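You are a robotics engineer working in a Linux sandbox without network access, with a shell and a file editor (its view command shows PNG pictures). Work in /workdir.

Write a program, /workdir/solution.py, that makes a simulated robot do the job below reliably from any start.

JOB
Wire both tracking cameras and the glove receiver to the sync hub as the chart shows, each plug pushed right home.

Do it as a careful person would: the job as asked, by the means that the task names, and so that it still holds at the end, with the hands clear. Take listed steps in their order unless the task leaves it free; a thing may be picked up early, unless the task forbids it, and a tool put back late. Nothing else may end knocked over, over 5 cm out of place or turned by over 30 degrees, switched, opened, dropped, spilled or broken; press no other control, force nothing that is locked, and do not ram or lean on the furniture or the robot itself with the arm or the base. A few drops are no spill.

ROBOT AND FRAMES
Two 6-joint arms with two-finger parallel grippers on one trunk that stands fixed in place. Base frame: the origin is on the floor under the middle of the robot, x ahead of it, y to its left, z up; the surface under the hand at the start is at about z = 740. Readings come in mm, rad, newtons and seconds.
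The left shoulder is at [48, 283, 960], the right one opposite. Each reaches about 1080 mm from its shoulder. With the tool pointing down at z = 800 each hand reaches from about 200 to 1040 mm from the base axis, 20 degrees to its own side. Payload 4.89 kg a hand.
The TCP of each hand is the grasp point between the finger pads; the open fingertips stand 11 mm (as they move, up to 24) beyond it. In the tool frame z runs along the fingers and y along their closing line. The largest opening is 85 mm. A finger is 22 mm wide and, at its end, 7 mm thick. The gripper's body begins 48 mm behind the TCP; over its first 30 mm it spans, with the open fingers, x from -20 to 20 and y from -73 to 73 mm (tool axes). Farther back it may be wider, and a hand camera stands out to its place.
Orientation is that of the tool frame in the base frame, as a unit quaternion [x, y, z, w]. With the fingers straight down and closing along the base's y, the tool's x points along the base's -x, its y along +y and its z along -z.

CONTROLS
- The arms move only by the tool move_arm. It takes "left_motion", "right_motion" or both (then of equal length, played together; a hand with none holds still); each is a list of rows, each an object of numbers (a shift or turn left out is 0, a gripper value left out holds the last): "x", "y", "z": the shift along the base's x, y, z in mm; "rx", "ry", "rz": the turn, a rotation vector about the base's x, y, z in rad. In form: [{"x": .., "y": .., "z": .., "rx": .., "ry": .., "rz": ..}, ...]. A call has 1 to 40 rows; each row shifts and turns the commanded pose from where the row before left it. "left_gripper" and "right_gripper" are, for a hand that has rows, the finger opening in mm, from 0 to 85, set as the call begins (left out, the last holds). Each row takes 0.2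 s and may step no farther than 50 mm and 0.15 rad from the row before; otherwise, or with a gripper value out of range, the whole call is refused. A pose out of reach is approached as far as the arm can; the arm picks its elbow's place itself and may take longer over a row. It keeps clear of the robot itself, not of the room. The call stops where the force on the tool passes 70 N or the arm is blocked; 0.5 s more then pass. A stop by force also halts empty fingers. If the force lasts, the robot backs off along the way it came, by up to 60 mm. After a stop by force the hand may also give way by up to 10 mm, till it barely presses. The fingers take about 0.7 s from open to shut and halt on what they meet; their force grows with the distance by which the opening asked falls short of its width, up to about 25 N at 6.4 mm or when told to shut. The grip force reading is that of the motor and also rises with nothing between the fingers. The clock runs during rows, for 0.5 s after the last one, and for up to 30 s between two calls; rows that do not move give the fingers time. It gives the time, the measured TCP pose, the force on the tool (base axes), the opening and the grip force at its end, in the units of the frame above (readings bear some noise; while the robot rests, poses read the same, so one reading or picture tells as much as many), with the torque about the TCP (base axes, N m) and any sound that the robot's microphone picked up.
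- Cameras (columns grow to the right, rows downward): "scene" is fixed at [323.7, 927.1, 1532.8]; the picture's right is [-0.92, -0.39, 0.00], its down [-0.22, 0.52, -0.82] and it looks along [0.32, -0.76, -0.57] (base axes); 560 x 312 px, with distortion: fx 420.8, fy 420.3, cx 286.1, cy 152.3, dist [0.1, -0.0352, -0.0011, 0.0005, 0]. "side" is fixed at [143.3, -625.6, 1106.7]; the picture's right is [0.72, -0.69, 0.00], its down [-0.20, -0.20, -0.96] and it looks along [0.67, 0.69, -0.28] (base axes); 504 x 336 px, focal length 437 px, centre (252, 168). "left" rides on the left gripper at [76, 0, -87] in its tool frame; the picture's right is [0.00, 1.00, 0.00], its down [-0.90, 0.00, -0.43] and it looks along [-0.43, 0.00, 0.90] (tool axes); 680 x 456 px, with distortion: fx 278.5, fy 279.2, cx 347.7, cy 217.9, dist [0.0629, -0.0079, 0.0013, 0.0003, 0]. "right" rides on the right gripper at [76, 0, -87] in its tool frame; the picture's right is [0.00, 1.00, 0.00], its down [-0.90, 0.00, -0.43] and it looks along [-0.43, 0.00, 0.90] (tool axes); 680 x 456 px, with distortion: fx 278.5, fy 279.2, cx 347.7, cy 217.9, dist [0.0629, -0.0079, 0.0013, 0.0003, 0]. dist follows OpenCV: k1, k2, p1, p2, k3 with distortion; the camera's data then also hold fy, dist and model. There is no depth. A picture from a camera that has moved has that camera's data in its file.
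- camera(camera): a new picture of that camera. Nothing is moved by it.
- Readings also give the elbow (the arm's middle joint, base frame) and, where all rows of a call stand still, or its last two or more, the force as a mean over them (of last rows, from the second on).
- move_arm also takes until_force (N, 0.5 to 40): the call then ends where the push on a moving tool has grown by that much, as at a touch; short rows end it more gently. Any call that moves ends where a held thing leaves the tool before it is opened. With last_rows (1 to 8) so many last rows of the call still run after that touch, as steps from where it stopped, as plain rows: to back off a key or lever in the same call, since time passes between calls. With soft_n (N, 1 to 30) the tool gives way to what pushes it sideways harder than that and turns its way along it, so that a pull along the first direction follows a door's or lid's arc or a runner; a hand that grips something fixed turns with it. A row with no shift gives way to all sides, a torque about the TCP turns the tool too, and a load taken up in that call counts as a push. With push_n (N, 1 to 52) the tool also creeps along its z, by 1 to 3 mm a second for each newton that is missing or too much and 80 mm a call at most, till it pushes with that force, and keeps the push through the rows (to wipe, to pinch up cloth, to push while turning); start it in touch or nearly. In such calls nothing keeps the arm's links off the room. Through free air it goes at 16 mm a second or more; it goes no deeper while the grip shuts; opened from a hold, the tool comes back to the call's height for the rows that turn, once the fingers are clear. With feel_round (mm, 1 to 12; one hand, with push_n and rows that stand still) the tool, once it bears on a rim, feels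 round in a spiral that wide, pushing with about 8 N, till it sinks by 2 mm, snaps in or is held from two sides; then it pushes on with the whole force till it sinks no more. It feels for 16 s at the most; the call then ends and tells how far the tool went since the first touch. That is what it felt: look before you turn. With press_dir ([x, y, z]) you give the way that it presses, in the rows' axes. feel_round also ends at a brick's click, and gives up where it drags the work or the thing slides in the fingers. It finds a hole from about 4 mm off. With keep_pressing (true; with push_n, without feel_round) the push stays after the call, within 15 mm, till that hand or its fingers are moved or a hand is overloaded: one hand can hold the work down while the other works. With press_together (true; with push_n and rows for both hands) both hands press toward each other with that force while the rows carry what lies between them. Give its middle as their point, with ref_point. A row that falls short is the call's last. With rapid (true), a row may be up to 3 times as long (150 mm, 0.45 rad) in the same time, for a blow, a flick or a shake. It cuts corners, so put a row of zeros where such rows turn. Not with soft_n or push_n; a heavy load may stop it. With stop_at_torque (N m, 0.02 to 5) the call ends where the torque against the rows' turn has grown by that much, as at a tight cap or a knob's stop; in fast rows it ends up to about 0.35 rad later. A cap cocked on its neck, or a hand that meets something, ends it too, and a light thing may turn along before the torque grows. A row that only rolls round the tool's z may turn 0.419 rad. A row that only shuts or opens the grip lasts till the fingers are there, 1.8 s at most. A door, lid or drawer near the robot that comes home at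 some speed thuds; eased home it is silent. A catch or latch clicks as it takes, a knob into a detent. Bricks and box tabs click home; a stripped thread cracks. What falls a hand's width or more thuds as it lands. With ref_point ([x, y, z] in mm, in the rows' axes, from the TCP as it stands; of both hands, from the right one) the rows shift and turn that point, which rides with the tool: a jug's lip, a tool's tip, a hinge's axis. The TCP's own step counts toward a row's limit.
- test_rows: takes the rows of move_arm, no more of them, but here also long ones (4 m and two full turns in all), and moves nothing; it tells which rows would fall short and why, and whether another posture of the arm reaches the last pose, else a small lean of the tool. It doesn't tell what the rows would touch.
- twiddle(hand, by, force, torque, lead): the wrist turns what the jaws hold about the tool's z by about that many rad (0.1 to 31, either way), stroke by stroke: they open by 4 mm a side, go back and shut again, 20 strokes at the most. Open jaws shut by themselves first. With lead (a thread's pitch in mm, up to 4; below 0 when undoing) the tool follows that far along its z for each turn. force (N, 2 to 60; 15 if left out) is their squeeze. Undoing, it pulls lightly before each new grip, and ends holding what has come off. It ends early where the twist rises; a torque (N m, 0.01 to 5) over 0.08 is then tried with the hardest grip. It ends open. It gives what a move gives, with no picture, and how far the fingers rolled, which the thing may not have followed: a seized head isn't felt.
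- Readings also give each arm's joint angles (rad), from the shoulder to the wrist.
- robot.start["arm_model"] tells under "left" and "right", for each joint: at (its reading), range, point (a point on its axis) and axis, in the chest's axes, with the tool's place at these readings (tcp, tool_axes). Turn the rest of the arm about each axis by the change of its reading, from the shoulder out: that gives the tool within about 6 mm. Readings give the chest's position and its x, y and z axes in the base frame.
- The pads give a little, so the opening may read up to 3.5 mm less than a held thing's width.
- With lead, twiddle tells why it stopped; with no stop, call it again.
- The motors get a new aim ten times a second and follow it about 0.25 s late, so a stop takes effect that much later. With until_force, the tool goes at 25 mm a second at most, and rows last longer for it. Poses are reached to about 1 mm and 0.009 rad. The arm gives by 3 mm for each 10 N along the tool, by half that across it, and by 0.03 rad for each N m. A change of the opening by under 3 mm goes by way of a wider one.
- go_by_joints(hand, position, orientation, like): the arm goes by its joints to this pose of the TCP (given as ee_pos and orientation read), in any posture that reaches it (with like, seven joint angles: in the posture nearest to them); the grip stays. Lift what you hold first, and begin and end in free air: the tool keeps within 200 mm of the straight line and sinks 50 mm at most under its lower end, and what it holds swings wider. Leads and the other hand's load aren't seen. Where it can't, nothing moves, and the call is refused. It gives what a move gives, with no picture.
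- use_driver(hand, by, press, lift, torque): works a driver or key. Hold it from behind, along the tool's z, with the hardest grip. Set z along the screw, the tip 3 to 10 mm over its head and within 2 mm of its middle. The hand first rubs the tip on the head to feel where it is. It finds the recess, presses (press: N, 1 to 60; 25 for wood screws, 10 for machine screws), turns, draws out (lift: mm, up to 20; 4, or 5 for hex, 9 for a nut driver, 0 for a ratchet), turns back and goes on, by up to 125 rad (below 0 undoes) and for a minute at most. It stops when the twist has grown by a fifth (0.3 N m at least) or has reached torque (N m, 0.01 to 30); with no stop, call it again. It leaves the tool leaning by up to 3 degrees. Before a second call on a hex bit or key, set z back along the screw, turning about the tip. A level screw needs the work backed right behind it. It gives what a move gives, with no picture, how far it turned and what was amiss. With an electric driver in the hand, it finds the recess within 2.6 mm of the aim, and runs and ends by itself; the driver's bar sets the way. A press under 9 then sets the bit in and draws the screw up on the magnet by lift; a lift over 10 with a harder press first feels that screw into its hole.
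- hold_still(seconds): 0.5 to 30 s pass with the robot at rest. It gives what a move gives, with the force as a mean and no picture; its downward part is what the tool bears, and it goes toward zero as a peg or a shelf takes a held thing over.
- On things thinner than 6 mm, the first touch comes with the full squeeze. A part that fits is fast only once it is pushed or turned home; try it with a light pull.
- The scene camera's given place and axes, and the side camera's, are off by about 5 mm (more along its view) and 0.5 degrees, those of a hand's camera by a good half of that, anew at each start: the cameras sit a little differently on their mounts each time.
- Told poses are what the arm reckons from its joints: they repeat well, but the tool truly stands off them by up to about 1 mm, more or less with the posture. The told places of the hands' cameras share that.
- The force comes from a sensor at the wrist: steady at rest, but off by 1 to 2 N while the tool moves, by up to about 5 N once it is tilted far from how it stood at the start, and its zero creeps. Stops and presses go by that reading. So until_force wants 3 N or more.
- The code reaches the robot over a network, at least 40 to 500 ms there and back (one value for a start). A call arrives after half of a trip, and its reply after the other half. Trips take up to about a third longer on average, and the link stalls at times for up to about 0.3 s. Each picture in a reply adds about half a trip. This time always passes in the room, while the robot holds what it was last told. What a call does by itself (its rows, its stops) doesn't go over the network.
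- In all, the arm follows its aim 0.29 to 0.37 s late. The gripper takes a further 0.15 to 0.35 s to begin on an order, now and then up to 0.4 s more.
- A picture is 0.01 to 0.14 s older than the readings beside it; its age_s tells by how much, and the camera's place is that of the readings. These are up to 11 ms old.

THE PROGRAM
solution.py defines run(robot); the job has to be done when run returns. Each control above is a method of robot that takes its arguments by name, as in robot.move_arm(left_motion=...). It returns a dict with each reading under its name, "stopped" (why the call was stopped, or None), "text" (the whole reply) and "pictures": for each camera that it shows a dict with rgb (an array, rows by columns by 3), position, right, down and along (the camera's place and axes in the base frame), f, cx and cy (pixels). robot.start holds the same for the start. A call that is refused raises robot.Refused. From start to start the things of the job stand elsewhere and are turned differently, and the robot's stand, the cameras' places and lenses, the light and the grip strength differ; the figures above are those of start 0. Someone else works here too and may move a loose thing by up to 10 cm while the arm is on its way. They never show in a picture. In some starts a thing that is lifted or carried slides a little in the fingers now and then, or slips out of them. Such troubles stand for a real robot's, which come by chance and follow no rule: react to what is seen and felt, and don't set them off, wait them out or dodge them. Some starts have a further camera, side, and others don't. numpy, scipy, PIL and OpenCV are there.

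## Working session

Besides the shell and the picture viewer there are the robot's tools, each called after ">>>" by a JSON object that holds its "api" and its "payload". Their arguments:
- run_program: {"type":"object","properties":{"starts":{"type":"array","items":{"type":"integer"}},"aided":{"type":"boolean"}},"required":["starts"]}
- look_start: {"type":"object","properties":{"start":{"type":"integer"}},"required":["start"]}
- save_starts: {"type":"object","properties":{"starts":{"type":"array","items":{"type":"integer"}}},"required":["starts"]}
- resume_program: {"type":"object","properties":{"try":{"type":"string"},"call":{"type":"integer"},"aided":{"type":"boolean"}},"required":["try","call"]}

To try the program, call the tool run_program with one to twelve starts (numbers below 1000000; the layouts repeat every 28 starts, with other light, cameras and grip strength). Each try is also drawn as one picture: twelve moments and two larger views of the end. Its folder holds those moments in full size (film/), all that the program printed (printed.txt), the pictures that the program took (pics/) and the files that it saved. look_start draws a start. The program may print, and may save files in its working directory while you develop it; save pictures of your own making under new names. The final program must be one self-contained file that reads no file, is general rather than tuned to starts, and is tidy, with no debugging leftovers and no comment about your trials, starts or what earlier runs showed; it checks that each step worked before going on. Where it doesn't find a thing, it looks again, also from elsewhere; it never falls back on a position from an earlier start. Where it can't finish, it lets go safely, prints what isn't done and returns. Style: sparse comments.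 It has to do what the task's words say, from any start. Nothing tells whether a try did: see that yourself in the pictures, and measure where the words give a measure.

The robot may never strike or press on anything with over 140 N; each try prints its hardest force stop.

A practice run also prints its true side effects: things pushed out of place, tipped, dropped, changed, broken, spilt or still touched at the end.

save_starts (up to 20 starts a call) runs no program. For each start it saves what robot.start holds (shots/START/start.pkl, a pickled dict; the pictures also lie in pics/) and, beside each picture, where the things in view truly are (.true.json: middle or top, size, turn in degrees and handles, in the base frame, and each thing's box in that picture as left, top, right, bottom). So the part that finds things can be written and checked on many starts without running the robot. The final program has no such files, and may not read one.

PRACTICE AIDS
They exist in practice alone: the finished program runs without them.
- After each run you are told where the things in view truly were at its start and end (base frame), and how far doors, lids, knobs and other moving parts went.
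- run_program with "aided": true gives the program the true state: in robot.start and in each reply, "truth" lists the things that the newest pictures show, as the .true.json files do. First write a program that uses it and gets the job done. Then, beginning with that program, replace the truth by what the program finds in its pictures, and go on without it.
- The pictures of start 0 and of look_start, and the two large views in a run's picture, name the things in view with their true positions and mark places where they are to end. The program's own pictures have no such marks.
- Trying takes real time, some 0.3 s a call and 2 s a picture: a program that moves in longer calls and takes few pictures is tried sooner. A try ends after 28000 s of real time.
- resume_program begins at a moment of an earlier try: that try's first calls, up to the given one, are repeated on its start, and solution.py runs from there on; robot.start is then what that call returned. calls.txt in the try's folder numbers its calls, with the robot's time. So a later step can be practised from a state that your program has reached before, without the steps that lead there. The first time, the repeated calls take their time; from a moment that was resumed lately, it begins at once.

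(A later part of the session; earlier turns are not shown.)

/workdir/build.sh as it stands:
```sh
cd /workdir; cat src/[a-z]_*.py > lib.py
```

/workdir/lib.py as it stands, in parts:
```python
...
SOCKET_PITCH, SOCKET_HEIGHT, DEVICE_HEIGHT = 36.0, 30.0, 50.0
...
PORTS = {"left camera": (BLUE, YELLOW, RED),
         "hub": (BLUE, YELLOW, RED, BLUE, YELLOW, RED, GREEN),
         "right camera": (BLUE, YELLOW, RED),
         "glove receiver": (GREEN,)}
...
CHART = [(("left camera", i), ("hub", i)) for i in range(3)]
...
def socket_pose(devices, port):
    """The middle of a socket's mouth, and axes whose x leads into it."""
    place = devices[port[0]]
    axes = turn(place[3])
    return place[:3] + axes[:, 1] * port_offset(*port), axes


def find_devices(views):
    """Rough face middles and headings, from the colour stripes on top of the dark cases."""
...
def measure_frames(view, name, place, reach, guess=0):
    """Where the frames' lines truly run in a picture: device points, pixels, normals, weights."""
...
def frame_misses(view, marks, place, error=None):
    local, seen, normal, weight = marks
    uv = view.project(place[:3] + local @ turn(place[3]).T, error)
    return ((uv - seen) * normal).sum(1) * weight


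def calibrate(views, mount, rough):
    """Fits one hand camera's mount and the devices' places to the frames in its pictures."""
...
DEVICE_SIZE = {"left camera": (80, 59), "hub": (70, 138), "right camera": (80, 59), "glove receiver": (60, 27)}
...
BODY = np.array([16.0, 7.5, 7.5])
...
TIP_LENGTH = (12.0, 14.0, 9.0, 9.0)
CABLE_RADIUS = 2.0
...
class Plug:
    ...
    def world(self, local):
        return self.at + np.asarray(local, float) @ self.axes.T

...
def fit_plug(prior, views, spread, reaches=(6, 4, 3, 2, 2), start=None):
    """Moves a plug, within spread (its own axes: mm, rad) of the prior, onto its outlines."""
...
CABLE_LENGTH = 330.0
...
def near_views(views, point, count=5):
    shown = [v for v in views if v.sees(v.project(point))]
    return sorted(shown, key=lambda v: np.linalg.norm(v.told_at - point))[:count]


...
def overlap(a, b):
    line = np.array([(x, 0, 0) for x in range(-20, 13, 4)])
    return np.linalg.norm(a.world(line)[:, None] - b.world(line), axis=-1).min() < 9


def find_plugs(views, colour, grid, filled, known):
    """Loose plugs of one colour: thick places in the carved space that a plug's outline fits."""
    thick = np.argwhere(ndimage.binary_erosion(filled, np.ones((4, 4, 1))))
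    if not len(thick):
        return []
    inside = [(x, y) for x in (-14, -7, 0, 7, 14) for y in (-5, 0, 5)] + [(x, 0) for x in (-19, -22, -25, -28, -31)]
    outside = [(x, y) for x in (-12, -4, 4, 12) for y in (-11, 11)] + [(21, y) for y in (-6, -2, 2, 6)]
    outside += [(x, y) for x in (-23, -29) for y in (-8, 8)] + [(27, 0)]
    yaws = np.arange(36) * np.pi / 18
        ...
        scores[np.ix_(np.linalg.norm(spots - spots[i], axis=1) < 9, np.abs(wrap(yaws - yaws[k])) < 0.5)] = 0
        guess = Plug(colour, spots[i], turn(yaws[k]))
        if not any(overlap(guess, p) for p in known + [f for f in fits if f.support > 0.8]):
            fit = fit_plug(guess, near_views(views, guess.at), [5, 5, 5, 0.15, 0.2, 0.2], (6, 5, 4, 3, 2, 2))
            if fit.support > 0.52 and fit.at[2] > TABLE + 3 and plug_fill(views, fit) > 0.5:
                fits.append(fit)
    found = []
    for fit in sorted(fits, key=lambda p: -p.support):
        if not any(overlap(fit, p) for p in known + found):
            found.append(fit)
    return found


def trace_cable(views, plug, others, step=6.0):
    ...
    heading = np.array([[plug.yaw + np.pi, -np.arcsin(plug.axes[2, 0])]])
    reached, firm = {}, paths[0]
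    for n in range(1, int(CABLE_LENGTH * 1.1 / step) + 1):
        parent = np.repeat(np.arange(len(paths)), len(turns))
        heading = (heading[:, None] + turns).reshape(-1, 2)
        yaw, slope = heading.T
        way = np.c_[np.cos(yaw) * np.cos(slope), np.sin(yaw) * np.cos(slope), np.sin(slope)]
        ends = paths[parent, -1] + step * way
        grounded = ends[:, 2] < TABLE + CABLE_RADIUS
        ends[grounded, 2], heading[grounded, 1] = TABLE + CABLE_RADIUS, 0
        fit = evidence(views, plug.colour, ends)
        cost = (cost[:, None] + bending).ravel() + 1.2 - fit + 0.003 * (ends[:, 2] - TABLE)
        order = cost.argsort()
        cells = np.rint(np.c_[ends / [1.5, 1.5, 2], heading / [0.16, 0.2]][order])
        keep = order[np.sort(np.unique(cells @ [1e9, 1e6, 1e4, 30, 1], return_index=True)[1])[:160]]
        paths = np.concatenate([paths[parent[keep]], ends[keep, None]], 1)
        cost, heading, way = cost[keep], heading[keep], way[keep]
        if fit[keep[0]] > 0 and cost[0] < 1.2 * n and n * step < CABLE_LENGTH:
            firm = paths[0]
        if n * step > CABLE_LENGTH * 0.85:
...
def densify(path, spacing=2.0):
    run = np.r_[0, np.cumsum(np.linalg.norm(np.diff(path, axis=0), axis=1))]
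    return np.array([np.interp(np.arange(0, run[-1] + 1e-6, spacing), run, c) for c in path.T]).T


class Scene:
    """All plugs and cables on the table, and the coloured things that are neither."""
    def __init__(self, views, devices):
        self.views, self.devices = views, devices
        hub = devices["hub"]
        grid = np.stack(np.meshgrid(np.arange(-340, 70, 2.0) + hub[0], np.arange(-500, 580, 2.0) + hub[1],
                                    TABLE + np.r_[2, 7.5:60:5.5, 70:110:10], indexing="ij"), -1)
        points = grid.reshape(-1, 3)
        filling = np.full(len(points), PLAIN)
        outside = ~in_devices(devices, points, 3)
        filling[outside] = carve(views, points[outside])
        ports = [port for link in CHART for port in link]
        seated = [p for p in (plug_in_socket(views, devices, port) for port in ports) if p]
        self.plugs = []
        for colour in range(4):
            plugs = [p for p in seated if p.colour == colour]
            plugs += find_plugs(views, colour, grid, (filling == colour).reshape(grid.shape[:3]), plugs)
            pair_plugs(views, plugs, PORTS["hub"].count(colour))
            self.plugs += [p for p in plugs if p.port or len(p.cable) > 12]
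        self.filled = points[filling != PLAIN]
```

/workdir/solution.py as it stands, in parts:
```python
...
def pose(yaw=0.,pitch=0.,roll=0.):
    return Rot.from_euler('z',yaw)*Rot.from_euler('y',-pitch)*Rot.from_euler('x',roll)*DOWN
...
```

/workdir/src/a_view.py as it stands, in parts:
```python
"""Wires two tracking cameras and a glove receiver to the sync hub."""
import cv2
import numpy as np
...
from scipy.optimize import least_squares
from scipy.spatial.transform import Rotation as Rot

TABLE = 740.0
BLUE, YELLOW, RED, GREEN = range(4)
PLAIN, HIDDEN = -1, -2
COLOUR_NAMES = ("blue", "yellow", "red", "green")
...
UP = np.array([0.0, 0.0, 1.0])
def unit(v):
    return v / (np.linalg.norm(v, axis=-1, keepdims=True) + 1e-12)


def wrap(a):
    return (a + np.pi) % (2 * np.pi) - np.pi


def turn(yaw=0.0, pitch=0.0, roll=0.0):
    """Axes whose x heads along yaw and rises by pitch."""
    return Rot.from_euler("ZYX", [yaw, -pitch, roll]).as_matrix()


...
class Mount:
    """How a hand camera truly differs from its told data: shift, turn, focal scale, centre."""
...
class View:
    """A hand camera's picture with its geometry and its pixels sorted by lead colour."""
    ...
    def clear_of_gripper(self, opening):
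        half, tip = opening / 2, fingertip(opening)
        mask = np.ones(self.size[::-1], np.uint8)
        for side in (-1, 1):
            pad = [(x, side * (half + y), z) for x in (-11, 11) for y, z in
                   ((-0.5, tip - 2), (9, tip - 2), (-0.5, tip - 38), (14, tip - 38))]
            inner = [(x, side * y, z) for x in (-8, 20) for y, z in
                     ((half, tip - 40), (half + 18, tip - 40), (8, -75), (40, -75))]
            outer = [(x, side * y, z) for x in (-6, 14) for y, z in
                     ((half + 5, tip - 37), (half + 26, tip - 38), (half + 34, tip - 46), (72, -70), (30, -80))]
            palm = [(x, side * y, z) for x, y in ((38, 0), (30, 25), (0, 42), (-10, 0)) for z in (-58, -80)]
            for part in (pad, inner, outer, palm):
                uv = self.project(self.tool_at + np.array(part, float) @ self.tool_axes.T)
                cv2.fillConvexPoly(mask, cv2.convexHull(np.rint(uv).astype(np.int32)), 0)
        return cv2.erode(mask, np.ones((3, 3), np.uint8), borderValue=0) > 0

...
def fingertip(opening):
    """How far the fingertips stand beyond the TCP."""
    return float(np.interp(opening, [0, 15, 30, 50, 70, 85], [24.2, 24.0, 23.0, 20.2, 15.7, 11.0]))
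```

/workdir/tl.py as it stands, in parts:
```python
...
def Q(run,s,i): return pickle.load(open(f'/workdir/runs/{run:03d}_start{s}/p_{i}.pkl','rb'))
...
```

View /workdir/v/a.png

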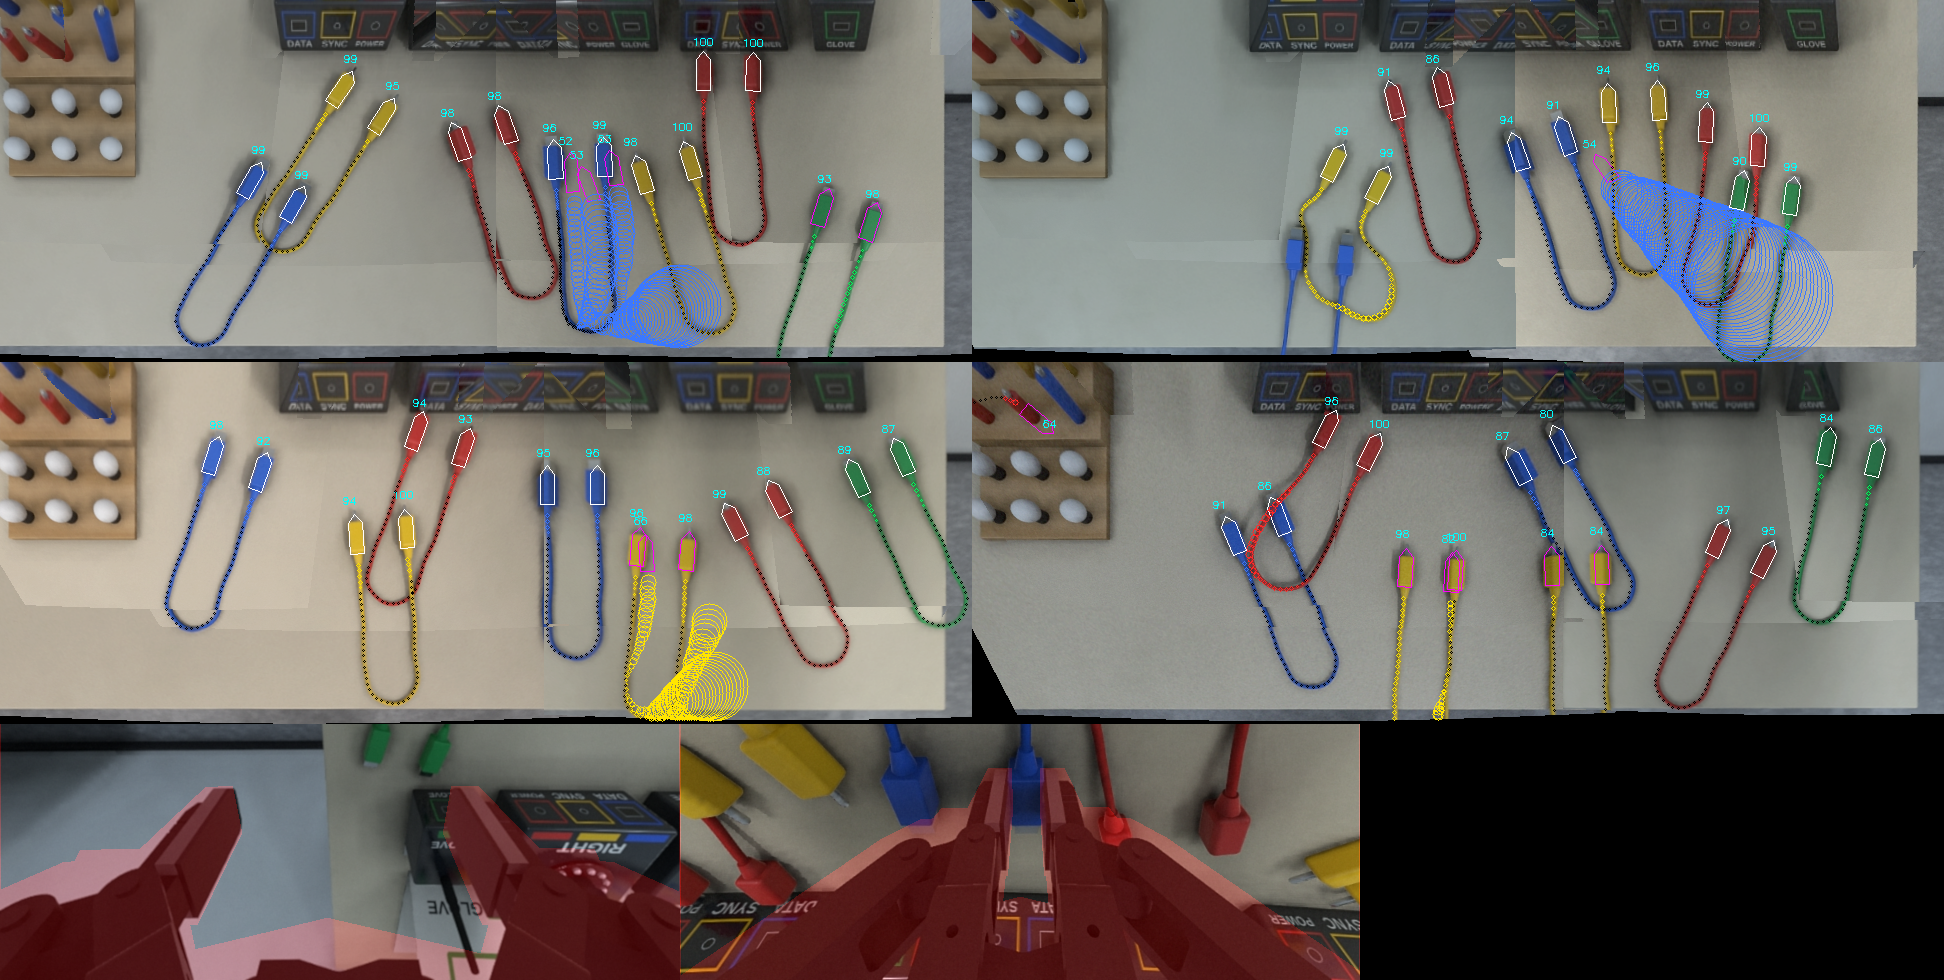

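```bash
cd /workdir; python3 - <<'E'
s=open('src/a_view.py').read()
s=s.replace("for z in (-58, -80)]","for z in (-66, -80)]").replace("(half + 26, tip - 38), (half + 34, tip - 46), (72, -70)","(half + 23, tip - 39), (half + 28, tip - 50), (70, -72)").replace("(-0.5, tip - 2), (9, tip - 2), (-0.5, tip - 38), (14, tip - 38)","(0, tip - 2), (12, tip - 2), (0, tip - 38), (14, tip - 38)")
s=s.replace("[24.2, 24.0, 23.0,","[24.0, 23.8, 23.0,")
open('src/a_view.py','w').write(s)
s=open('src/d_leads.py').read()
s=s.replace('''        grounded = ends[:, 2] < TABLE + CABLE_RADIUS
        ends[grounded, 2], heading[grounded, 1] = TABLE + CABLE_RADIUS, 0
''','''        floor = TABLE + CABLE_RADIUS
        grounded = (ends[:, 2] < floor) & (paths[parent, -1, 2] >= floor) & np.tile(turns[:, 1] >= 0, len(paths))
        ends[grounded, 2], heading[grounded, 1] = floor, 0
''').replace("+ 0.003 * (ends[:, 2] - TABLE)","+ np.where(ends[:, 2] < floor, 0.3, 0.003 * (ends[:, 2] - floor))")
s=s.replace('''        if not any(overlap(fit, p) for p in known + found):
''','''        if not any(overlap(fit, p) for p in known + found) and not phantom(views, fit, known + found):
''').replace('''def find_plugs(''','''def phantom(views, plug, real):
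    """Whether most pictures show one of the real plugs where this one is meant to be."""
    shared = [any(np.linalg.norm(np.cross(p.at - plug.at, unit(plug.at - v.told_at))) < 13 for p in real)
              for v in near_views(views, plug.at)]
    return len(shared) < 2 or np.mean(shared) > (0.4 if plug.support < 0.7 else 0.7)


def find_plugs(''')
s=s.replace('''            self.plugs += [p for p in plugs if p.port or len(p.cable) > 12]
        self.filled = points[filling != PLAIN]
''','''            plugs = [p for p in plugs if p.port or len(p.cable) > 14]
            plugs.sort(key=lambda p: (p.mate is None, p.port is None, -p.support))
            self.plugs += plugs[:2 * PORTS["hub"].count(colour)]
        self.strange = points[filling != PLAIN]
        if self.plugs and len(self.strange):
            known = np.vstack([np.vstack([p.cable, p.at, p.tip]) for p in self.plugs])
            self.strange = self.strange[cKDTree(known[:, :2]).query(self.strange[:, :2])[0] > 24]
        if len(self.strange):
            self.strange = self.strange[cKDTree(self.strange).query_ball_point(self.strange, 7, return_length=True) > 22]

    def in_port(self, port):
        return next((p for p in self.plugs if p.port == port), None)
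''')
open('src/d_leads.py','w').write(s)
s=open('src/a_view.py').read()
s=s.replace("from scipy.spatial.transform","from scipy.spatial import cKDTree\nfrom scipy.spatial.transform")
open('src/a_view.py','w').write(s)
E
cat > src/e_plan.py <<'E'


# ---------------------------------------------------------------- planning

FINGERS_DOWN = np.diag([-1.0, 1.0, -1.0])
FINGER_HALF_WIDTH = 11.0
REACH, WRIST_LENGTH = 900.0, 242.0
PAD_END = fingertip(15)


def tool_axes(axes, lean):
    """The tool over something with these axes, fingers at its sides, leaning back from its nose."""
    return axes @ turn(pitch=lean) @ FINGERS_DOWN


def tool_pose(fingers, axes):
    return fingers - PAD_END * axes[:, 2], axes


def box_points(low, high, spacing):
    lines = [np.linspace(a, b, int((b - a) / spacing) + 2) for a, b in zip(low, high)]
    points = np.stack(np.meshgrid(*lines), -1).reshape(-1, 3)
    return points[((points == low) | (points == high)).any(1)]


def plug_points(plug):
    half = 6 if plug.colour in (BLUE, GREEN) else 2.5
    return plug.world(np.vstack([box_points(-BODY, BODY, 5), box_points([-28, -3, -3], [-20, 3, 3], 7),
                                 box_points([20, -half, -2], [16 + TIP_LENGTH[plug.colour], half, 2], 7)]))


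def fixed_points(devices):
    """Points on the devices, their lenses and aerial, and on the chart behind them."""
    parts, top = [], DEVICE_HEIGHT - SOCKET_HEIGHT
    for name, place in devices.items():
        depth, half = DEVICE_SIZE[name]
        local = [box_points([0, -half, -SOCKET_HEIGHT], [depth, half, top], 7)]
        if name == "hub":
            sheet = box_points([0, -320, 0], [0.1, 170, 330], 25) @ turn(pitch=-0.4).T
            local.append(sheet + [depth, 0, -SOCKET_HEIGHT])
        elif name == "glove receiver":
            local.append(box_points([35, -4, top], [50, 4, top + 90], 10))
        else:
            local.append(box_points([25, -22, top], [70, 22, top + 32], 10))
        parts.append(place[:3] + np.vstack(local) @ turn(place[3]).T)
    return np.vstack(parts)


def hand_clearance(points, fingers, axes, opening):
    """How far the nearest point keeps from the hand and from its way in; below zero it is struck."""
    if not len(points):
        return 99.0
    x, y, z = ((points - fingers) @ axes).T
    wide = np.interp(-z, [36, 44, 78, 90], [FINGER_HALF_WIDTH, 20, 20, 42])
    thick = np.minimum(opening / 2 + np.interp(-z, [3, 7, 35, 42, 75], [7.5, 13.5, 14, 27, 60]), 75)
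    camera = np.sqrt((x - 80) ** 2 + y ** 2 + np.maximum(z + PAD_END + 95, 0) ** 2) - 30
    return min(np.maximum(np.maximum(np.abs(x) - wide, np.abs(y) - thick), z).min(), camera.min())


def jaw_clearance(points, fingers, axes, opening):
    """How far each cable point keeps from under and between the fingers."""
    x, y, z = ((points - fingers) @ axes).T
    return np.maximum(np.maximum(np.abs(x) - FINGER_HALF_WIDTH, np.abs(y) - opening / 2 - 5), z + 1) - CABLE_RADIUS


def shortfall(clearance, wanted):
    return max(0.0, wanted - clearance) / wanted


class Surroundings:
    """What lies near a place: things that must not be struck, loose plugs, and runs of cable."""

    def __init__(self, scene, plug, centre, own=(0, 45)):
        def near(points, radius):
            return points[np.linalg.norm(points[:, :2] - centre[:2], axis=1) < radius]

        others = [p for p in scene.plugs if p is not plug]
        self.fixed = near(np.vstack([fixed_points(scene.devices), scene.strange[::3]]
                                    + [plug_points(p) for p in others if p.port]), 170)
        self.loose = near(np.vstack([np.zeros((0, 3))] + [plug_points(p) for p in others if not p.port]), 100)
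        self.runs = []
        cables = [densify(plug.cable)] + [densify(p.cable) for i, p in enumerate(others)
                                          if p.mate is not plug and p.mate not in others[:i]]
        for k, cable in enumerate(cables):
            wanted = np.linalg.norm(cable[:, :2] - centre[:2], axis=1) < 90
            if k == 0:
                wanted[max(0, own[0] // 2):own[1] // 2] = False
            labels, count = ndimage.label(wanted)
            self.runs += [cable[labels == i + 1] for i in range(count)]

    def cost_at(self, fingers, axes, opening):
        fixed = hand_clearance(self.fixed, fingers, axes, opening)
        loose = hand_clearance(self.loose, fingers, axes, opening)
        return np.inf if fixed < 1 else 2 * shortfall(fixed, 3) + 2 * shortfall(loose, 2.5) ** 2


class Grasp:
    """The fingertips come down on the first point of way, and shut at its last."""

    def __init__(self, cost, hand, axes, opening, way):
        self.cost, self.hand, self.axes, self.opening, self.way = cost, hand, axes, opening, np.array(way)


def ways_in(plug, fingers, axes, lean):
    """Ways to a grasp: straight down, or brushing a cable off the plug, along it or sideways."""
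    ahead, left, up = (axes @ FINGERS_DOWN @ turn(pitch=lean).T).T
    yield 0.0, [fingers]
    for shift in (10, 16, 22, 30, 38, 48, -10, -16, -24):
        start = fingers + shift * ahead
        start[2] = max(start[2], fingers[2])
        yield 1.5 + abs(shift) * (0.04 if shift > 0 else 0.15), [start, fingers]
    for shift in (0, 18, 32, 42, -20, -30):
        low = fingers + shift * ahead
        low[2] = max(low[2], fingers[2])
        along, _, height = (low - plug.at) @ np.c_[ahead, left, up]
        top = BODY[2] if abs(along) < 28 else 5.0
        high = low + up * max(0, top + 1.0 + FINGER_HALF_WIDTH * np.sin(abs(lean)) - height)
        for side in (-32, -26, -20, -14, -9, 9, 14, 20, 26, 32):
            cost = 2.0 + 0.05 * abs(side) + abs(shift) * (0.02 if shift > 0 else 0.04)
            yield cost, [high + side * left, high] + ([low] if shift else []) + [fingers]


def way_cost(around, way, axes, opening):
    path = np.vstack([densify(np.array(way), 4), way[-1]])
    cost = 0.0
    for run in around.runs:
        gaps = np.array([jaw_clearance(run, point, axes, opening) for point in path])
        cost += 1.5 * shortfall(gaps[0].min(), 3) ** 2
        if gaps[0].min() < -2.5:
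            return np.inf
        touched = np.flatnonzero(gaps.min(1) < -1.5)
        if len(touched) and touched[0] > 0:
            # A cable is brushed away only if the finger's side meets it, not its end.
            first = touched[0]
            if abs(unit(path[first] - path[first - 1])[2]) > 0.8:
                return np.inf
            last = min(first + 1, len(path) - 1)
            height = (-(run - path[first]) @ axes[:, 2])[(gaps[first] < 0) | (gaps[last] < 0)].max()
            cost += 0.5 + 2 * shortfall(height, 2.5) ** 2
    return cost + max(around.cost_at(point, axes, opening) for point in path[::-2])


def plan_grasp(scene, plug, hands, goal, tried):
    """The best grip on a plug's body by a hand that also reaches the goal, or None."""
    around = Surroundings(scene, plug, plug.at)
    _, dip, roll = Rot.from_matrix(plug.axes).as_euler("ZYX")
    roll = (roll + np.pi / 4) % (np.pi / 2) - np.pi / 4
    flat = plug.at[2] < TABLE + BODY[2] + 0.8 and abs(roll) < 0.2
    roll = 0.0 if flat or abs(roll) < 0.08 else np.clip(roll, -0.45, 0.45)
    frame = turn(plug.yaw, 0.0 if abs(dip) < 0.03 else np.clip(-dip, -0.6, 0.5), roll)
    options = []
    for lean, lean_cost in ((0.12, 0), (0.26, 0.3), (0.4, 1.2)):
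        axes = tool_axes(frame, lean)
        poses = tool_pose(plug.at, axes), tool_pose(goal[0] - 12 * goal[1][:, 0], tool_axes(goal[1], lean))
        hand = min(hands, key=lambda h: max(h.stretch(*pose) for pose in poses))
        if max(hand.stretch(*pose) for pose in poses) > REACH:
            continue
        for along, along_cost in ((-2, 0), (1, 0.5), (-6, 0.5), (-10, 2.0)):
            for height, height_cost in ((1.6, 0), (5.0, 0.8 + 3 * lean)):
                for opening, opening_cost in ((25, 0), (21, 0.4), (19, 1.2)):
                    fingers = plug.at + frame @ [along, 0, height + FINGER_HALF_WIDTH * np.sin(lean) - BODY[2]]
                    sag = FINGER_HALF_WIDTH * abs(axes[2, 0]) + (opening / 2 + 7) * abs(axes[2, 1])
                    fingers[2] = max(fingers[2], TABLE + 1.6 + sag)
                    options.append((lean_cost + along_cost + height_cost + opening_cost, hand, lean, fingers, opening))
    best = Grasp(25.0, None, None, None, [])
    for base, hand, lean, fingers, opening in sorted(options, key=lambda o: o[0]):
        axes = tool_axes(frame, lean)
        floor = base + around.cost_at(fingers, axes, opening)
        for extra, way in ways_in(plug, fingers, axes, lean):
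            if floor + extra >= best.cost or hand.stretch(*tool_pose(way[0], axes)) > REACH:
                continue
            cost = base + extra + way_cost(around, way, axes, opening)
            cost += sum(4 / (1 + (np.linalg.norm(way[0] - start) / 5) ** 2) for start in tried)
            if cost < best.cost:
                best = Grasp(cost, hand, axes, opening, way)
    return best if best.hand else None


def plugged_shape(devices, link):
    """Roughly how a lead will lie once both its ends are in."""
    (a, axes_a), (b, axes_b) = (socket_pose(devices, port) for port in link)
    ends = a - 44 * axes_a[:, 0], b - 44 * axes_b[:, 0]
    t = np.linspace(0, 1, 60)[:, None]
    for pull in range(60, 260, 5):
        curve = ((1 - t) ** 3 * ends[0] + 3 * t * (1 - t) ** 2 * (ends[0] - pull * axes_a[:, 0])
                 + 3 * t * t * (1 - t) * (ends[1] - pull * axes_b[:, 0]) + t ** 3 * ends[1])
        if np.linalg.norm(np.diff(curve, axis=0), axis=1).sum() > CABLE_LENGTH - 8:
            break
    return densify(np.vstack([a, curve, b]), 4)


def covering(shape, plug):
    """How badly a plugged lead would bar the way to a loose plug."""
    distance = np.linalg.norm((shape - plug.at)[:, :2], axis=1)
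    from_plugs = min(distance[:14].min(), distance[-14:].min())
    return 4 * np.clip((30 - distance.min()) / 15, 0, 1) + 20 * np.clip((42 - from_plugs) / 10, 0, 1)


def is_left_end(plug):
    way = np.vstack([-plug.axes[:, 0], np.diff(plug.cable[:-1], axis=0), plug.mate.axes[:, 0]])
    bend = wrap(np.diff(np.arctan2(way[:, 1], way[:, 0]))).sum()
    return bend > 0 if abs(bend) > 0.8 else plug.at[1] > plug.mate.at[1]


def open_steps(scene):
    """For each unfinished link of the chart, the (plug, port) pairs that may come next."""
    steps = {}
    for colour in range(4):
        empty = []
        for link in (link for link in CHART if PORTS[link[0][0]][link[0][1]] == colour):
            ends = [scene.in_port(port) for port in link]
            if not any(ends):
                empty.append(link)
            elif not all(ends):
                mate = (ends[0] or ends[1]).mate
                if mate and not mate.port:
                    steps[link] = [(mate, link[ends.index(None)])]
        loose = [p for p in scene.plugs if p.colour == colour and p.mate and not p.port and not p.mate.port]
        lefts = [p if is_left_end(p) else p.mate for i, p in enumerate(loose) if p.mate not in loose[:i]]

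        def distance(pairs):
            return sum(np.sum((p.at - socket_pose(scene.devices, link[0])[0]) ** 2) for link, p in pairs)

        pairings = [list(zip(e, p)) for e in permutations(empty) for p in permutations(lefts)]
        for link, plug in min(pairings, key=distance):
            steps[link] = [(plug, link[0]), (plug.mate, link[1])]
    return steps


def choose_step(scene, hands, tried):
    """The (plug, port, grasp) to do next: easy to grip, and leaving the other plugs uncovered."""
    steps = open_steps(scene)
    links = list(steps)
    shapes = {link: plugged_shape(scene.devices, link) for link in links}
    harm = np.array([[sum(covering(shapes[a], p) for p, _ in steps[b]) for b in links] for a in links])
    later = np.full(len(links), np.inf)
    for order in permutations(range(len(links))) if links else ():
        later[order[0]] = min(later[order[0]], np.triu(harm[np.ix_(order, order)], 1).sum())
    options = []
    for link, cost in zip(links, later):
        for plug, port in steps[link]:
            way = np.linalg.norm(plug.at - socket_pose(scene.devices, port)[0])
            options.append((cost - later.min() + (3 + way / 60 if len(steps[link]) == 2 else 0), plug, port))
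    best = (np.inf, None)
    for cost, plug, port in sorted(options, key=lambda o: o[0]):
        if cost < best[0]:
            grasp = plan_grasp(scene, plug, hands, socket_pose(scene.devices, port), tried)
            cost += grasp.cost if grasp else 25
            if cost < best[0]:
                best = (cost, (plug, port, grasp))
    return best[1]


def plan_drag(scene, plug, hands, tried):
    """A grip on a plug's cable and a shift that draws the plug into the open, or None."""
    cable, around = densify(plug.cable), Surroundings(scene, plug, plug.at)
    clutter = np.vstack([around.fixed] + [np.vstack([densify(p.cable), p.at, p.tip]) for p in scene.plugs
                                          if p is not plug and p is not plug.mate])
    clutter = cKDTree(clutter[:, :2])
    best = (np.inf, None)
    for k in range(7, min(len(cable) - 4, 70), 3):
        ahead = unit((cable[k - 3] - cable[k + 3]) * [1, 1, 0])
        frame = turn(np.arctan2(ahead[1], ahead[0]))
        axes = tool_axes(frame if ahead[0] > -0.2 else frame @ turn(np.pi), 0.0)
        fingers = np.r_[cable[k, :2], max(TABLE + 0.8, cable[k, 2] - 5)]
        hand = min(hands, key=lambda h: h.stretch(*tool_pose(fingers, axes)))
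        near = Surroundings(scene, plug, fingers, own=(2 * k - 30, 2 * k + 30))
        grip = k / 15 + way_cost(near, [fingers], axes, 14)
        grip += sum(4 / (1 + (np.linalg.norm(fingers - start) / 8) ** 2) for start in tried)
        for back in (0, 25, 45, 70):
            for side in (-50, -30, 0, 30, 50):
                shift = frame @ [-back, side, 0]
                end = plug.at + frame @ [-back, side * np.exp(-k / 25), 0]
                cost = grip + np.hypot(back, side) / 40 + 12 * shortfall(clutter.query(end[:2])[0], 38)
                if cost >= best[0] or not (back or side):
                    continue
                slack = CABLE_LENGTH - 2 * k - 30 - np.linalg.norm(fingers + shift - cable[-1])
                if (plug.mate and plug.mate.port and slack < 0) or end[0] < scene.devices["hub"][0] - 220:
                    continue
                path = [fingers + share * shift for share in np.linspace(0, 1, 6)]
                if all(hand.stretch(*tool_pose(point, axes)) < REACH for point in path):
                    cost += min(6, max(near.cost_at(point, axes, 4) for point in path))
                    if cost < best[0] and all(hand_clearance(near.fixed, point, axes, 14) > 2 for point in path):
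                        best = (cost, (Grasp(cost, hand, axes, 14, [fingers]), shift))
    return best[1]
E
cat > src/f_robot.py <<'E'


# ---------------------------------------------------------------- the robot

OPEN, LET_GO = 85.0, 21.0
SAFE_HEIGHT = TABLE + 150
CARRY_HEIGHT = TABLE + 54
STANDOFF = 5.0


class Setback(Exception):
    """A step went otherwise than planned; the table has to be looked at again."""


class Hand:
    def __init__(self, side, start):
        self.side, self.sign = side, 1 if side == "left" else -1
        self.mount, self.devices = Mount(), {}
        self.base = np.array(start["arm_model"][side]["point"][0][:2])
        self.read(start)
        self.aim = self.at, self.axes

    def read(self, reply):
        self.at = np.array(reply[self.side + "_ee_pos"], float)
        self.axes = Rot.from_quat(reply[self.side + "_orientation"]).as_matrix()
        self.force = np.array(reply.get(self.side + "_mean force", reply[self.side + "_wrist_force"]), float)
        self.width = reply[self.side + "_gripper_width"]

    def stretch(self, at, axes):
        return np.linalg.norm((at - WRIST_LENGTH * axes[:, 2])[:2] - self.base)

    def rows(self, poses, step):
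        rows, (at, axes) = [], self.aim
        for to, to_axes in poses:
            change = np.r_[to - at, Rot.from_matrix(to_axes @ axes.T).as_rotvec()]
            count = int(max(np.linalg.norm(change[:3]) / step, np.linalg.norm(change[3:]) / 0.14)) + 1
            rows += [change / count] * count
            at, axes = to, to_axes
        return rows


class Job:
    def __init__(self, robot):
        self.robot = robot
        self.hands = [Hand(side, robot.start) for side in ("left", "right")]
        self.devices, self.middle, self.tried = {}, np.array([880.0, 0.0]), []

    def move(self, paths, step=45.0, opening=None, rest=0, loaded=False, **options):
        """Moves hands through lists of poses. Unless loaded, the next move starts from the measured pose."""
        rows = {hand: hand.rows(poses, step) for hand, poses in paths.items()}
        count = max(max(len(r) for r in rows.values()) + rest, 1)
        for first in range(0, count, 40):
            arguments = dict(options)
            for hand, own in rows.items():
                own = (own + [np.zeros(6)] * count)[first:min(first + 40, count)]
                arguments[hand.side + "_motion"] = [dict(zip(("x", "y", "z", "rx", "ry", "rz"), row.tolist()))
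                                                    for row in own]
                if opening is not None:
                    arguments[hand.side + "_gripper"] = float(opening)
            reply = self.robot.move_arm(**arguments)
            if reply["stopped"]:
                break
        for hand, poses in paths.items():
            hand.read(reply)
            hand.aim = poses[-1] if poses else hand.aim
            note_move(hand, reply, len(paths))  # DEV
            if reply["stopped"] or not loaded:
                hand.aim = hand.at, hand.axes
        return reply

    def look(self, hand):
        picture = self.robot.camera(camera=hand.side)["pictures"][hand.side]
        return View(picture, hand.mount, hand.width)

    def overview(self, variant=0):
        """Pictures of the whole table from four places a hand; each variant uses other places."""
        views = []
        nudge = np.array([np.sin(2.1 * variant) * 30, np.sin(1.3 * variant) * 45, np.sin(0.8 * variant) * 25])
        places = [(-75, 350), (-250, 330), (-250, 150), (-75, 110)]
        if self.hands[0].at[1] + self.hands[1].at[1] < 2 * self.middle[1]:
            places.reverse()
        for x, y in places:
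            at = np.r_[self.middle + [x, y], TABLE + 215] + nudge
            self.move({h: [(at - [0, 220 * (1 - h.sign), 0], FINGERS_DOWN)] for h in self.hands}, opening=OPEN, rest=1)
            views += [self.look(hand) for hand in self.hands]
        return views

    def park(self, hand):
        return np.r_[self.middle + [-170, 370 * hand.sign], TABLE + 215], FINGERS_DOWN

    def survey(self):
        """Finds the devices, and calibrates each hand's camera on their socket frames."""
        for variant in range(4):
            rough = find_devices(self.overview(variant))
            if "hub" in rough:
                self.middle = rough["hub"][:2]
            if len(rough) < len(PORTS):
                continue
            views = {hand: [] for hand in self.hands}
            self.move({hand: [self.park(hand)] for hand in self.hands})
            for left, right, back, height, yaw, lean, roll in (
                    (210, -300, 100, 135, 0, 0.05, 0), (250, -310, 75, 85, -0.45, 0.3, 0),
                    (190, -225, 65, 70, 0, 0.45, 0), (140, -250, 80, 90, 0.45, 0.25, 0),
                    (160, -190, 75, 100, 0, 0.15, 0.3), (55, -320, 65, 70, 0, 0.3, 0), (270, -65, 65, 70, 0, 0.3, 0)):
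                poses = {}
                for hand, y in zip(self.hands, (left, right)):
                    row = turn(rough["hub"][3])
                    at = np.r_[self.middle, TABLE + height] + row @ [-back, y, 0]
                    poses[hand] = [(at, row @ turn(yaw * hand.sign, lean, roll * hand.sign) @ FINGERS_DOWN)]
                self.move(poses, rest=2)
                for hand in self.hands:
                    views[hand].append(self.look(hand))
            self.move({hand: [(np.r_[hand.at[:2], SAFE_HEIGHT], hand.axes)] for hand in self.hands})
            found = [calibrate(views[hand], hand.mount, rough) for hand in self.hands]
            note("calibrated", [h.mount.error for h in self.hands], found)  # DEV
            if all("hub" in f for f in found) and all(name in found[0] or name in found[1] for name in PORTS):
                self.devices = {name: np.mean([f[name] for f in found if name in f], 0) for name in PORTS}
                for hand, own in zip(self.hands, found):
                    hand.devices = {**self.devices, **own}
                self.middle = self.devices["hub"][:2]
                return True
        return False

    def hover(self, grasp):
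        """Brings the hand over a grasp and the other hand out of its way."""
        hand, axes = grasp.hand, grasp.axes
        other = self.hands[1 - self.hands.index(hand)]
        at = tool_pose(grasp.way[-1], axes)[0]
        at = at - axes[:, 2] * max(35, TABLE + 56 - grasp.way[-1][2])
        self.move({hand: [(np.r_[at[:2], SAFE_HEIGHT], axes), (at, axes)], other: [self.park(other)]},
                  opening=grasp.opening, rest=2)

    def take(self, grasp, shift=0):
        hand, axes = grasp.hand, grasp.axes
        poses = [tool_pose(point + shift, axes) for point in grasp.way]
        above = poses[0][0] - axes[:, 2] * (hand.at[2] - poses[0][0][2])
        self.move({hand: [(above, axes)] + poses}, step=5, until_force=6)
        if np.linalg.norm(hand.at - poses[-1][0]) > 3.5:
            raise Setback("the fingers met something on the way in")
        self.move({hand: []}, opening=0, rest=3)

    def withdraw(self, hand):
        """Lets go, low over the table if something is still carried, and rises."""
        self.move({hand: []}, opening=max(LET_GO, hand.width + 4), rest=3)
        axes = hand.axes
        clear = hand.at - axes[:, 2] * max(0, TABLE + 85 - hand.at[2])
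        self.move({hand: [(clear, axes), (np.r_[clear[:2], max(clear[2], SAFE_HEIGHT)], axes)]}, step=20)

    def held_plug(self, hand, colour, grip, spread):
        """Finds the plug between the fingers; grip is its expected pose in the tool's axes."""
        view = self.look(hand)
        prior = Plug(colour, view.tool_at + view.tool_axes @ grip[0], view.tool_axes @ grip[1])
        plug = fit_plug(prior, [view], spread, (4, 3, 2, 2))
        if plug.support < 0.85:
            starts = [(x, 0, z, 0, dip, 0) for x in (-8, -4, 0, 4, 8) for z in (-3, 1) for dip in (-0.25, 0, 0.25)]
            slid = max((fit_plug(prior, [view], [6, 0.7, 4, 0.02, 0.25, 0.02], (6, 4, 3, 2, 2), s) for s in starts),
                       key=lambda p: p.support - 0.004 * np.linalg.norm(p.tip - prior.tip))
            plug = slid if slid.support > plug.support + 0.08 else plug
        note_held(view, prior, plug)  # DEV
        if plug.support < 0.45:
            raise Setback("no plug is seen between the fingers")
        return view, plug, ((plug.at - view.tool_at) @ view.tool_axes, view.tool_axes.T @ plug.axes)

    def pick(self, plug, grasp):
        """Grips a plug and gives its pose in the tool's axes."""
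        hand = grasp.hand
        self.hover(grasp)
        view = self.look(hand)
        seen = fit_plug(plug, [view], [2, 2, 0.4, 0.02, 0.02, 0.05])
        note_held(view, plug, seen)  # DEV
        if seen.support < 0.5 or np.linalg.norm(seen.tip - plug.tip) > 4:
            raise Setback("the plug is no longer where it was")
        self.take(grasp, (seen.at - plug.at) * [1, 1, 0])
        if not 12.5 < hand.width < 16.8:
            raise Setback("the fingers did not shut on the plug alone")
        at, nose = (seen.at - hand.at) @ hand.axes * [1, 0, 1], unit(seen.axes[:, 0] @ hand.axes * [1, 0, 1])
        grip = at, np.c_[nose, [0, 1, 0], np.cross(nose, [0, 1, 0])]
        return self.held_plug(hand, plug.colour, grip, [2, 1, 0.4, 0.01, 0.015, 0.01])[2]

    def carry(self, hand, colour, grip, port):
        """Lifts the plug over everything and brings its tip before the socket."""
        mouth, socket = socket_pose(hand.devices, port)
        axes = socket @ grip[1].T
        tip = grip[0] + grip[1][:, 0] * (BODY[0] + TIP_LENGTH[colour])
        ready = mouth - STANDOFF * socket[:, 0] - axes @ tip
        before = ready - 7 * socket[:, 0]
        height = max(ready[2] + CARRY_HEIGHT - mouth[2], hand.at[2] + 10)
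        poses = [(np.r_[(hand.at - 3 * hand.axes @ grip[1][:, 0])[:2], height], hand.axes)]
        beyond = (poses[0][0] - before) @ socket[:, 0]
        if beyond > 0:
            poses.append((poses[0][0] - (beyond + 5) * socket[:, 0], hand.axes))
        poses += [(np.r_[before[:2], height], axes), (before, axes), (ready, axes)]
        reply = self.move({hand: poses}, step=14, until_force=8, rest=2)
        if hand.width < 12:
            raise Setback("the plug slipped out")
        if reply["stopped"] or np.linalg.norm(hand.at - ready) > 4:
            raise Setback("the lead was held back")

    def push(self, hand, plug, mouth, socket):
        """Pushes a held plug, its tip lined up or entered, to the bottom. Tells whether it went home."""
        way, origin, zero = socket[:, 0], hand.at, hand.force
        travel = (mouth - plug.at) @ way - BODY[0]
        snapped = False
        for extra in (4.5, 7.5):
            reply = self.move({hand: [(hand.aim[0] + way * (travel + extra - (hand.aim[0] - origin) @ way),
                                       hand.aim[1])]}, step=2, rest=2, loaded=True)
            snapped = snapped or "snap" in reply["text"]
            if snapped and (zero - hand.force) @ way > 10 or reply["stopped"]:
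                break
        self.move({hand: [(hand.aim[0] - way * ((hand.aim[0] - hand.at) @ way - 1), hand.aim[1])]}, loaded=True)
        return snapped

    def insert(self, hand, colour, grip, port):
        mouth, socket = socket_pose(hand.devices, port)
        way = socket[:, 0]
        for left, up in ((0, 0), (0, 0), (0, -1.5), (0, 1.5), (1.5, 0), (-1.5, 0), (0, -3), (0, 3)):
            for _ in range(3):
                view, plug, grip = self.held_plug(hand, colour, grip, [0.4, 0.3, 0.25, 0.01, 0.01, 0.01])
                note_frames(view, hand.devices)  # DEV
                if plug.axes[:, 0] @ way > np.cos(0.035) and np.linalg.norm(mouth - STANDOFF * way - plug.tip) < 3:
                    break
                swing = socket @ plug.axes.T
                self.move({hand: [(mouth - STANDOFF * way + swing @ (hand.at - plug.tip), swing @ hand.axes)]},
                          step=3, rest=2)
            error = mouth + socket @ [0, left, up] - plug.tip
            gap, origin, zero = error @ way, view.tool_at, hand.force
            lined_up = hand.aim[0] + error
            self.move({hand: [(lined_up - 2 * way, hand.axes), (lined_up + 4.5 * way, hand.axes)]},
                      step=1.5, rest=2, loaded=True)
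            depth, force = (hand.at - origin) @ way - gap, (zero - hand.force) @ way
            note("entered", depth, force, "side", hand.at - origin - error, hand.force - zero)  # DEV
            if hand.width < 12:
                raise Setback("the plug slipped out")
            if depth > 1.7 and force < 11:
                plug.at = plug.at + hand.at - origin
                return self.push(hand, plug, mouth, socket)
            self.move({hand: [(lined_up - STANDOFF * way, hand.aim[1])]}, step=3, rest=2)
        raise Setback("the plug does not enter its socket")

    def plug_in(self, plug, port, grasp):
        hand = grasp.hand
        grip = self.pick(plug, grasp)
        self.carry(hand, plug.colour, grip, port)
        snapped = self.insert(hand, plug.colour, grip, port)
        note("SNAP" if snapped else "NOSNAP", port)  # DEV
        return snapped

    def push_home(self, plug, grasp):
        hand = grasp.hand
        grip = self.pick(plug, grasp)
        held = Plug(plug.colour, hand.at + hand.axes @ grip[0], plug.axes)
        self.push(hand, held, *socket_pose(hand.devices, plug.port))

    def drag(self, grasp, shift):
        hand = grasp.hand
        self.hover(grasp)
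        self.take(grasp)
        start = hand.at
        self.move({hand: [(start + 4 * UP, hand.axes), (start + shift + 4 * UP, hand.axes)]}, step=10, until_force=7)

    def work(self):
        """Looks, does the best next step, and looks again, until all is wired. Gives what is left."""
        pressed, variant, fruitless = set(), 0, 0
        for _ in range(60):
            scene = Scene(self.overview(variant), self.devices)
            note_scene(self, scene)  # DEV
            pressed = {port for port in pressed if scene.in_port(port) and scene.in_port(port).gap < 1.6}
            proud = [p for p in scene.plugs if p.port and p.port not in pressed]
            left = [link for link in CHART if not all(port in pressed for port in link)
                    or scene.in_port(link[0]).mate is not scene.in_port(link[1])]
            if not left or fruitless > 10:
                break
            fruitless += 1
            grasp = None
            try:
                if proud:
                    grasp = plan_grasp(scene, proud[0], self.hands, socket_pose(self.devices, proud[0].port), self.tried)
                    if grasp:
                        note("PUSH HOME", proud[0].port, proud[0].gap)  # DEV
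                        self.push_home(proud[0], grasp)
                        pressed.add(proud[0].port)
                if not grasp:
                    step = choose_step(scene, self.hands, self.tried)
                    if not step:
                        raise Setback("no loose end is found")
                    plug, port, grasp = step
                    note("STEP", COLOUR_NAMES[plug.colour], plug.at, round(np.degrees(plug.yaw)), port, grasp and (grasp.hand.side, round(float(grasp.cost), 1), grasp.opening, (grasp.way - plug.at) @ turn(plug.yaw)))  # DEV
                    if grasp and grasp.cost < 12:
                        if self.plug_in(plug, port, grasp):
                            pressed.add(port)
                        fruitless = 0
                    else:
                        grasp, shift = plan_drag(scene, plug, self.hands, self.tried) or (None, None)
                        if not grasp:
                            raise Setback("the plug cannot be reached")
                        note("DRAG", grasp.way, shift, grasp.cost)  # DEV
                        self.tried.append(grasp.way[0])
                        self.drag(grasp, shift)
            except Setback as setback:
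                note("SETBACK", setback)  # DEV
                variant += 1
                if grasp:
                    self.tried.append(grasp.way[0])
            if grasp:
                self.withdraw(grasp.hand)
        return left


def run(robot):
    robot = Spy(robot)  # DEV
    job = Job(robot)
    left = job.work() if job.survey() else CHART
    for a, b in left:
        print(f"Not done: the {COLOUR_NAMES[PORTS[a[0]][a[1]]]} lead from the {a[0]} to the {b[0]}.")
    if not left:
        print("All seven leads are plugged in.")
    note_end()  # DEV
E
cat > src/z_dev.py <<'E'


import pickle, time, collections
np.set_printoptions(precision=2, suppress=True, linewidth=250)
_S = dict(calls=0, pics=0, log=None, t0=time.time(), scenes=[], held=[], count=collections.Counter())


class Spy:
    def __init__(self, robot):
        self._r, self.start, self.Refused = robot, robot.start, robot.Refused

    def __getattr__(self, name):
        def call(**kw):
            r = getattr(self._r, name)(**kw)
            _S["calls"] += 1
            if name == "camera":
                r["pictures"][kw["camera"]]["id"] = (_S["pics"], kw["camera"])
                _S["pics"] += 1
            return r
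        return call


_init = View.__init__
def _view_init(self, picture, mount, opening):
    _init(self, picture, mount, opening)
    self.id, self.opening = picture.get("id"), opening
View.__init__ = _view_init


def note(*a):
    if _S["log"] is None:
        _S["log"] = open("log.txt", "w", buffering=1)
    if str(a[0]).isupper():
        _S["count"][a[0] + (":" + str(a[1]) if a[0] == "SETBACK" else "")] += 1
    a = [round(float(x), 2) if isinstance(x, float) else x for x in a]
    print(("[%d %ds] " % (_S["calls"], time.time() - _S["t0"]) + " ".join(map(str, a))).replace("\n", "").replace("array", "").replace("     ", ""), file=_S["log"])


def note_move(hand, reply, n):
    extra = [l for l in reply["text"].split("\n") if not l.startswith(("left_", "right_", "chest", "t:", "right joints", "left joints"))]
    if n == 1 or extra or np.linalg.norm(hand.at - hand.aim[0]) > 2.5:
        note("   mv", hand.side[0], hand.at, hand.at - hand.aim[0], "F", hand.force, "w", hand.width, [e[:110] for e in extra] or "")


def note_held(view, prior, plug):
    _S["held"].append((view.id, view.opening, view.mount.error, prior.colour, prior.at, prior.axes, plug.at, plug.axes))
    note("  fit", len(_S["held"]) - 1, view.id, "d", (plug.at - prior.at) @ prior.axes, np.degrees(Rot.from_matrix(prior.axes.T @ plug.axes).as_rotvec()), "in tool", (plug.at - view.tool_at) @ view.tool_axes, plug.support)


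def note_frames(view, devices):
    marks = [(n, measure_frames(view, n, devices[n], 3)) for n in devices]
    marks = [m for m in marks if m[1]]
    if marks:
        f = least_squares(lambda x: np.concatenate([frame_misses(view, m, devices[n] + np.r_[x, 0]) for n, m in marks] + [x]), np.zeros(3), loss="soft_l1", f_scale=0.3)
        note("  frames", f.x, len(f.fun))


def note_scene(job, scene):
    _S["scenes"].append(dict(call=_S["calls"], views=[(v.id, v.opening, v.mount.error) for v in scene.views], devices=scene.devices,
                             hands=[(h.mount.error, h.devices) for h in job.hands], tried=list(job.tried), strange=scene.strange,
                             plugs=[dict(colour=p.colour, at=p.at, axes=p.axes, port=p.port, gap=p.gap, cable=p.cable, support=p.support, doubt=p.doubt,
                                         mate=scene.plugs.index(p.mate) if p.mate in scene.plugs else None) for p in scene.plugs]))
    pickle.dump({k: _S[k] for k in ("scenes", "held")}, open("state.pkl", "wb"))
    note("SCENE", len(_S["scenes"]) - 1, "plugs", len(scene.plugs), "unpaired", sum(p.mate is None for p in scene.plugs), "gaps", np.array([p.gap for p in scene.plugs if p.port]))


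def note_end():
    print(dict(_S["count"]), "real %ds" % (time.time() - _S["t0"]))
E
sed -i 's/^import cv2$/from itertools import permutations\n\nimport cv2/' src/a_view.py
echo 'cp lib.py solution.py' >> build.sh; sh build.sh; cat > t6.py <<'E'
from tl import *
from lib import *
import time
hands=[Hand(h,start(0)) for h in('left','right')]
for s in (0,4,8,19):
    M={h:Mount() for h in 'LR'}; D={}
    cal=pickle.load(open('cal4.pkl','rb'))
    for h in 'LR': M[h].error=cal[s,h][0]; D.update(cal[s,h][1])
    V=[View(Q(4,s,h+str(i)),M[h],85) for i in range(3) for h in 'LR']
    t=time.time(); sc=Scene(V,D); print(time.time()-t,len(sc.plugs),len(sc.strange))
    for l,st in open_steps(sc).items():
        for p,port in st:
            t=time.time(); g=plan_grasp(sc,p,hands,socket_pose(D,port),[])
            if not g or g.cost>.5: print(p.colour,p.at,port,g and (g.hand.side,round(g.cost,1),g.opening,((g.way-p.at)@turn(p.yaw)).round(1).tolist()),round(time.time()-t,1))
    t=time.time(); p,port,g=choose_step(sc,hands,[]); print('first',p.at,port,time.time()-t)
    t=time.time(); d=plan_drag(sc,p,hands,[]); print(d[0].way,d[1],time.time()-t)
E
python3 t6.py
```

```text
5.776842355728149 14 4895
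0 [778.29 -38.06 747.72] ('hub', 3) None 0.0
0 [780.46 -90.01 747.98] ('right camera', 0) ('right', np.float64(3.2), 19, [[-2.0, 0.0, -1.2]]) 0.0
1 [853.21 188.02 747.57] ('left camera', 1) ('left', 0.8, 25, [[-6.0, -0.0, -3.1]]) 0.0
1 [825.14 144.02 747.22] ('hub', 1) None 0.0
1 [ 777.95 -180.46  747.37] ('right camera', 1) ('right', np.float64(1.5), 25, [[-2.0, -0.0, -1.2]]) 0.0
2 [797.72  61.95 747.71] ('left camera', 2) None 0.0
2 [815.54  13.08 747.81] ('hub', 2) None 0.0
first [ 870.43 -246.03  747.36] ('right camera', 2) 0.03854560852050781
[[ 828.49 -245.61  742.21]] [-24.99  -0.83   0.  ] 0.09428167343139648
5.180670976638794 12 4093
0 [787.24  20.74 746.38] ('hub', 3) None 0.0
0 [803.47 -28.99 746.11] ('right camera', 0) ('right', np.float64(3.0), 21, [[-6.0, 0.0, -0.2]]) 0.0
2 [840.8  150.83 746.8 ] ('left camera', 2) None 0.0
2 [854.29 100.39 746.67] ('hub', 2) None 0.0
3 [ 746.49 -211.4   747.78] ('hub', 6) ('right', np.float64(3.3), 19, [[-2.0, -0.0, -4.6]]) 0.2
first [ 791.49 -230.82  747.48] ('right camera', 2) 0.0848379135131836
[[ 702.41 -223.24  740.8 ]] [-10.05 -48.98   0.  ] 0.09696602821350098Traceback (most recent call last):
  File "/workdir/t6.py", line 10, in <module>
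    t=time.time(); sc=Scene(V,D); print(time.time()-t,len(sc.plugs),len(sc.strange))
                      ~~~~~^^^^^
  File "/workdir/lib.py", line 623, in __init__
    seated = [p for p in (plug_in_socket(views, devices, port) for port in ports) if p]
                         ^^^^^^^^^^^^^^^^^^^^^^^^^^^^^^^^^^^^^^^^^^^^^^^^^^^^^^^^
  File "/workdir/lib.py", line 623, in <genexpr>
    seated = [p for p in (plug_in_socket(views, devices, port) for port in ports) if p]
                          ~~~~~~~~~~~~~~^^^^^^^^^^^^^^^^^^^^^^
  File "/workdir/lib.py", line 494, in plug_in_socket
    mouth, axes = socket_pose(devices, port)
                  ~~~~~~~~~~~^^^^^^^^^^^^^^^
  File "/workdir/lib.py", line 182, in socket_pose
    place = devices[port[0]]
            ~~~~~~~^^^^^^^^^
KeyError: 'glove receiver'
```

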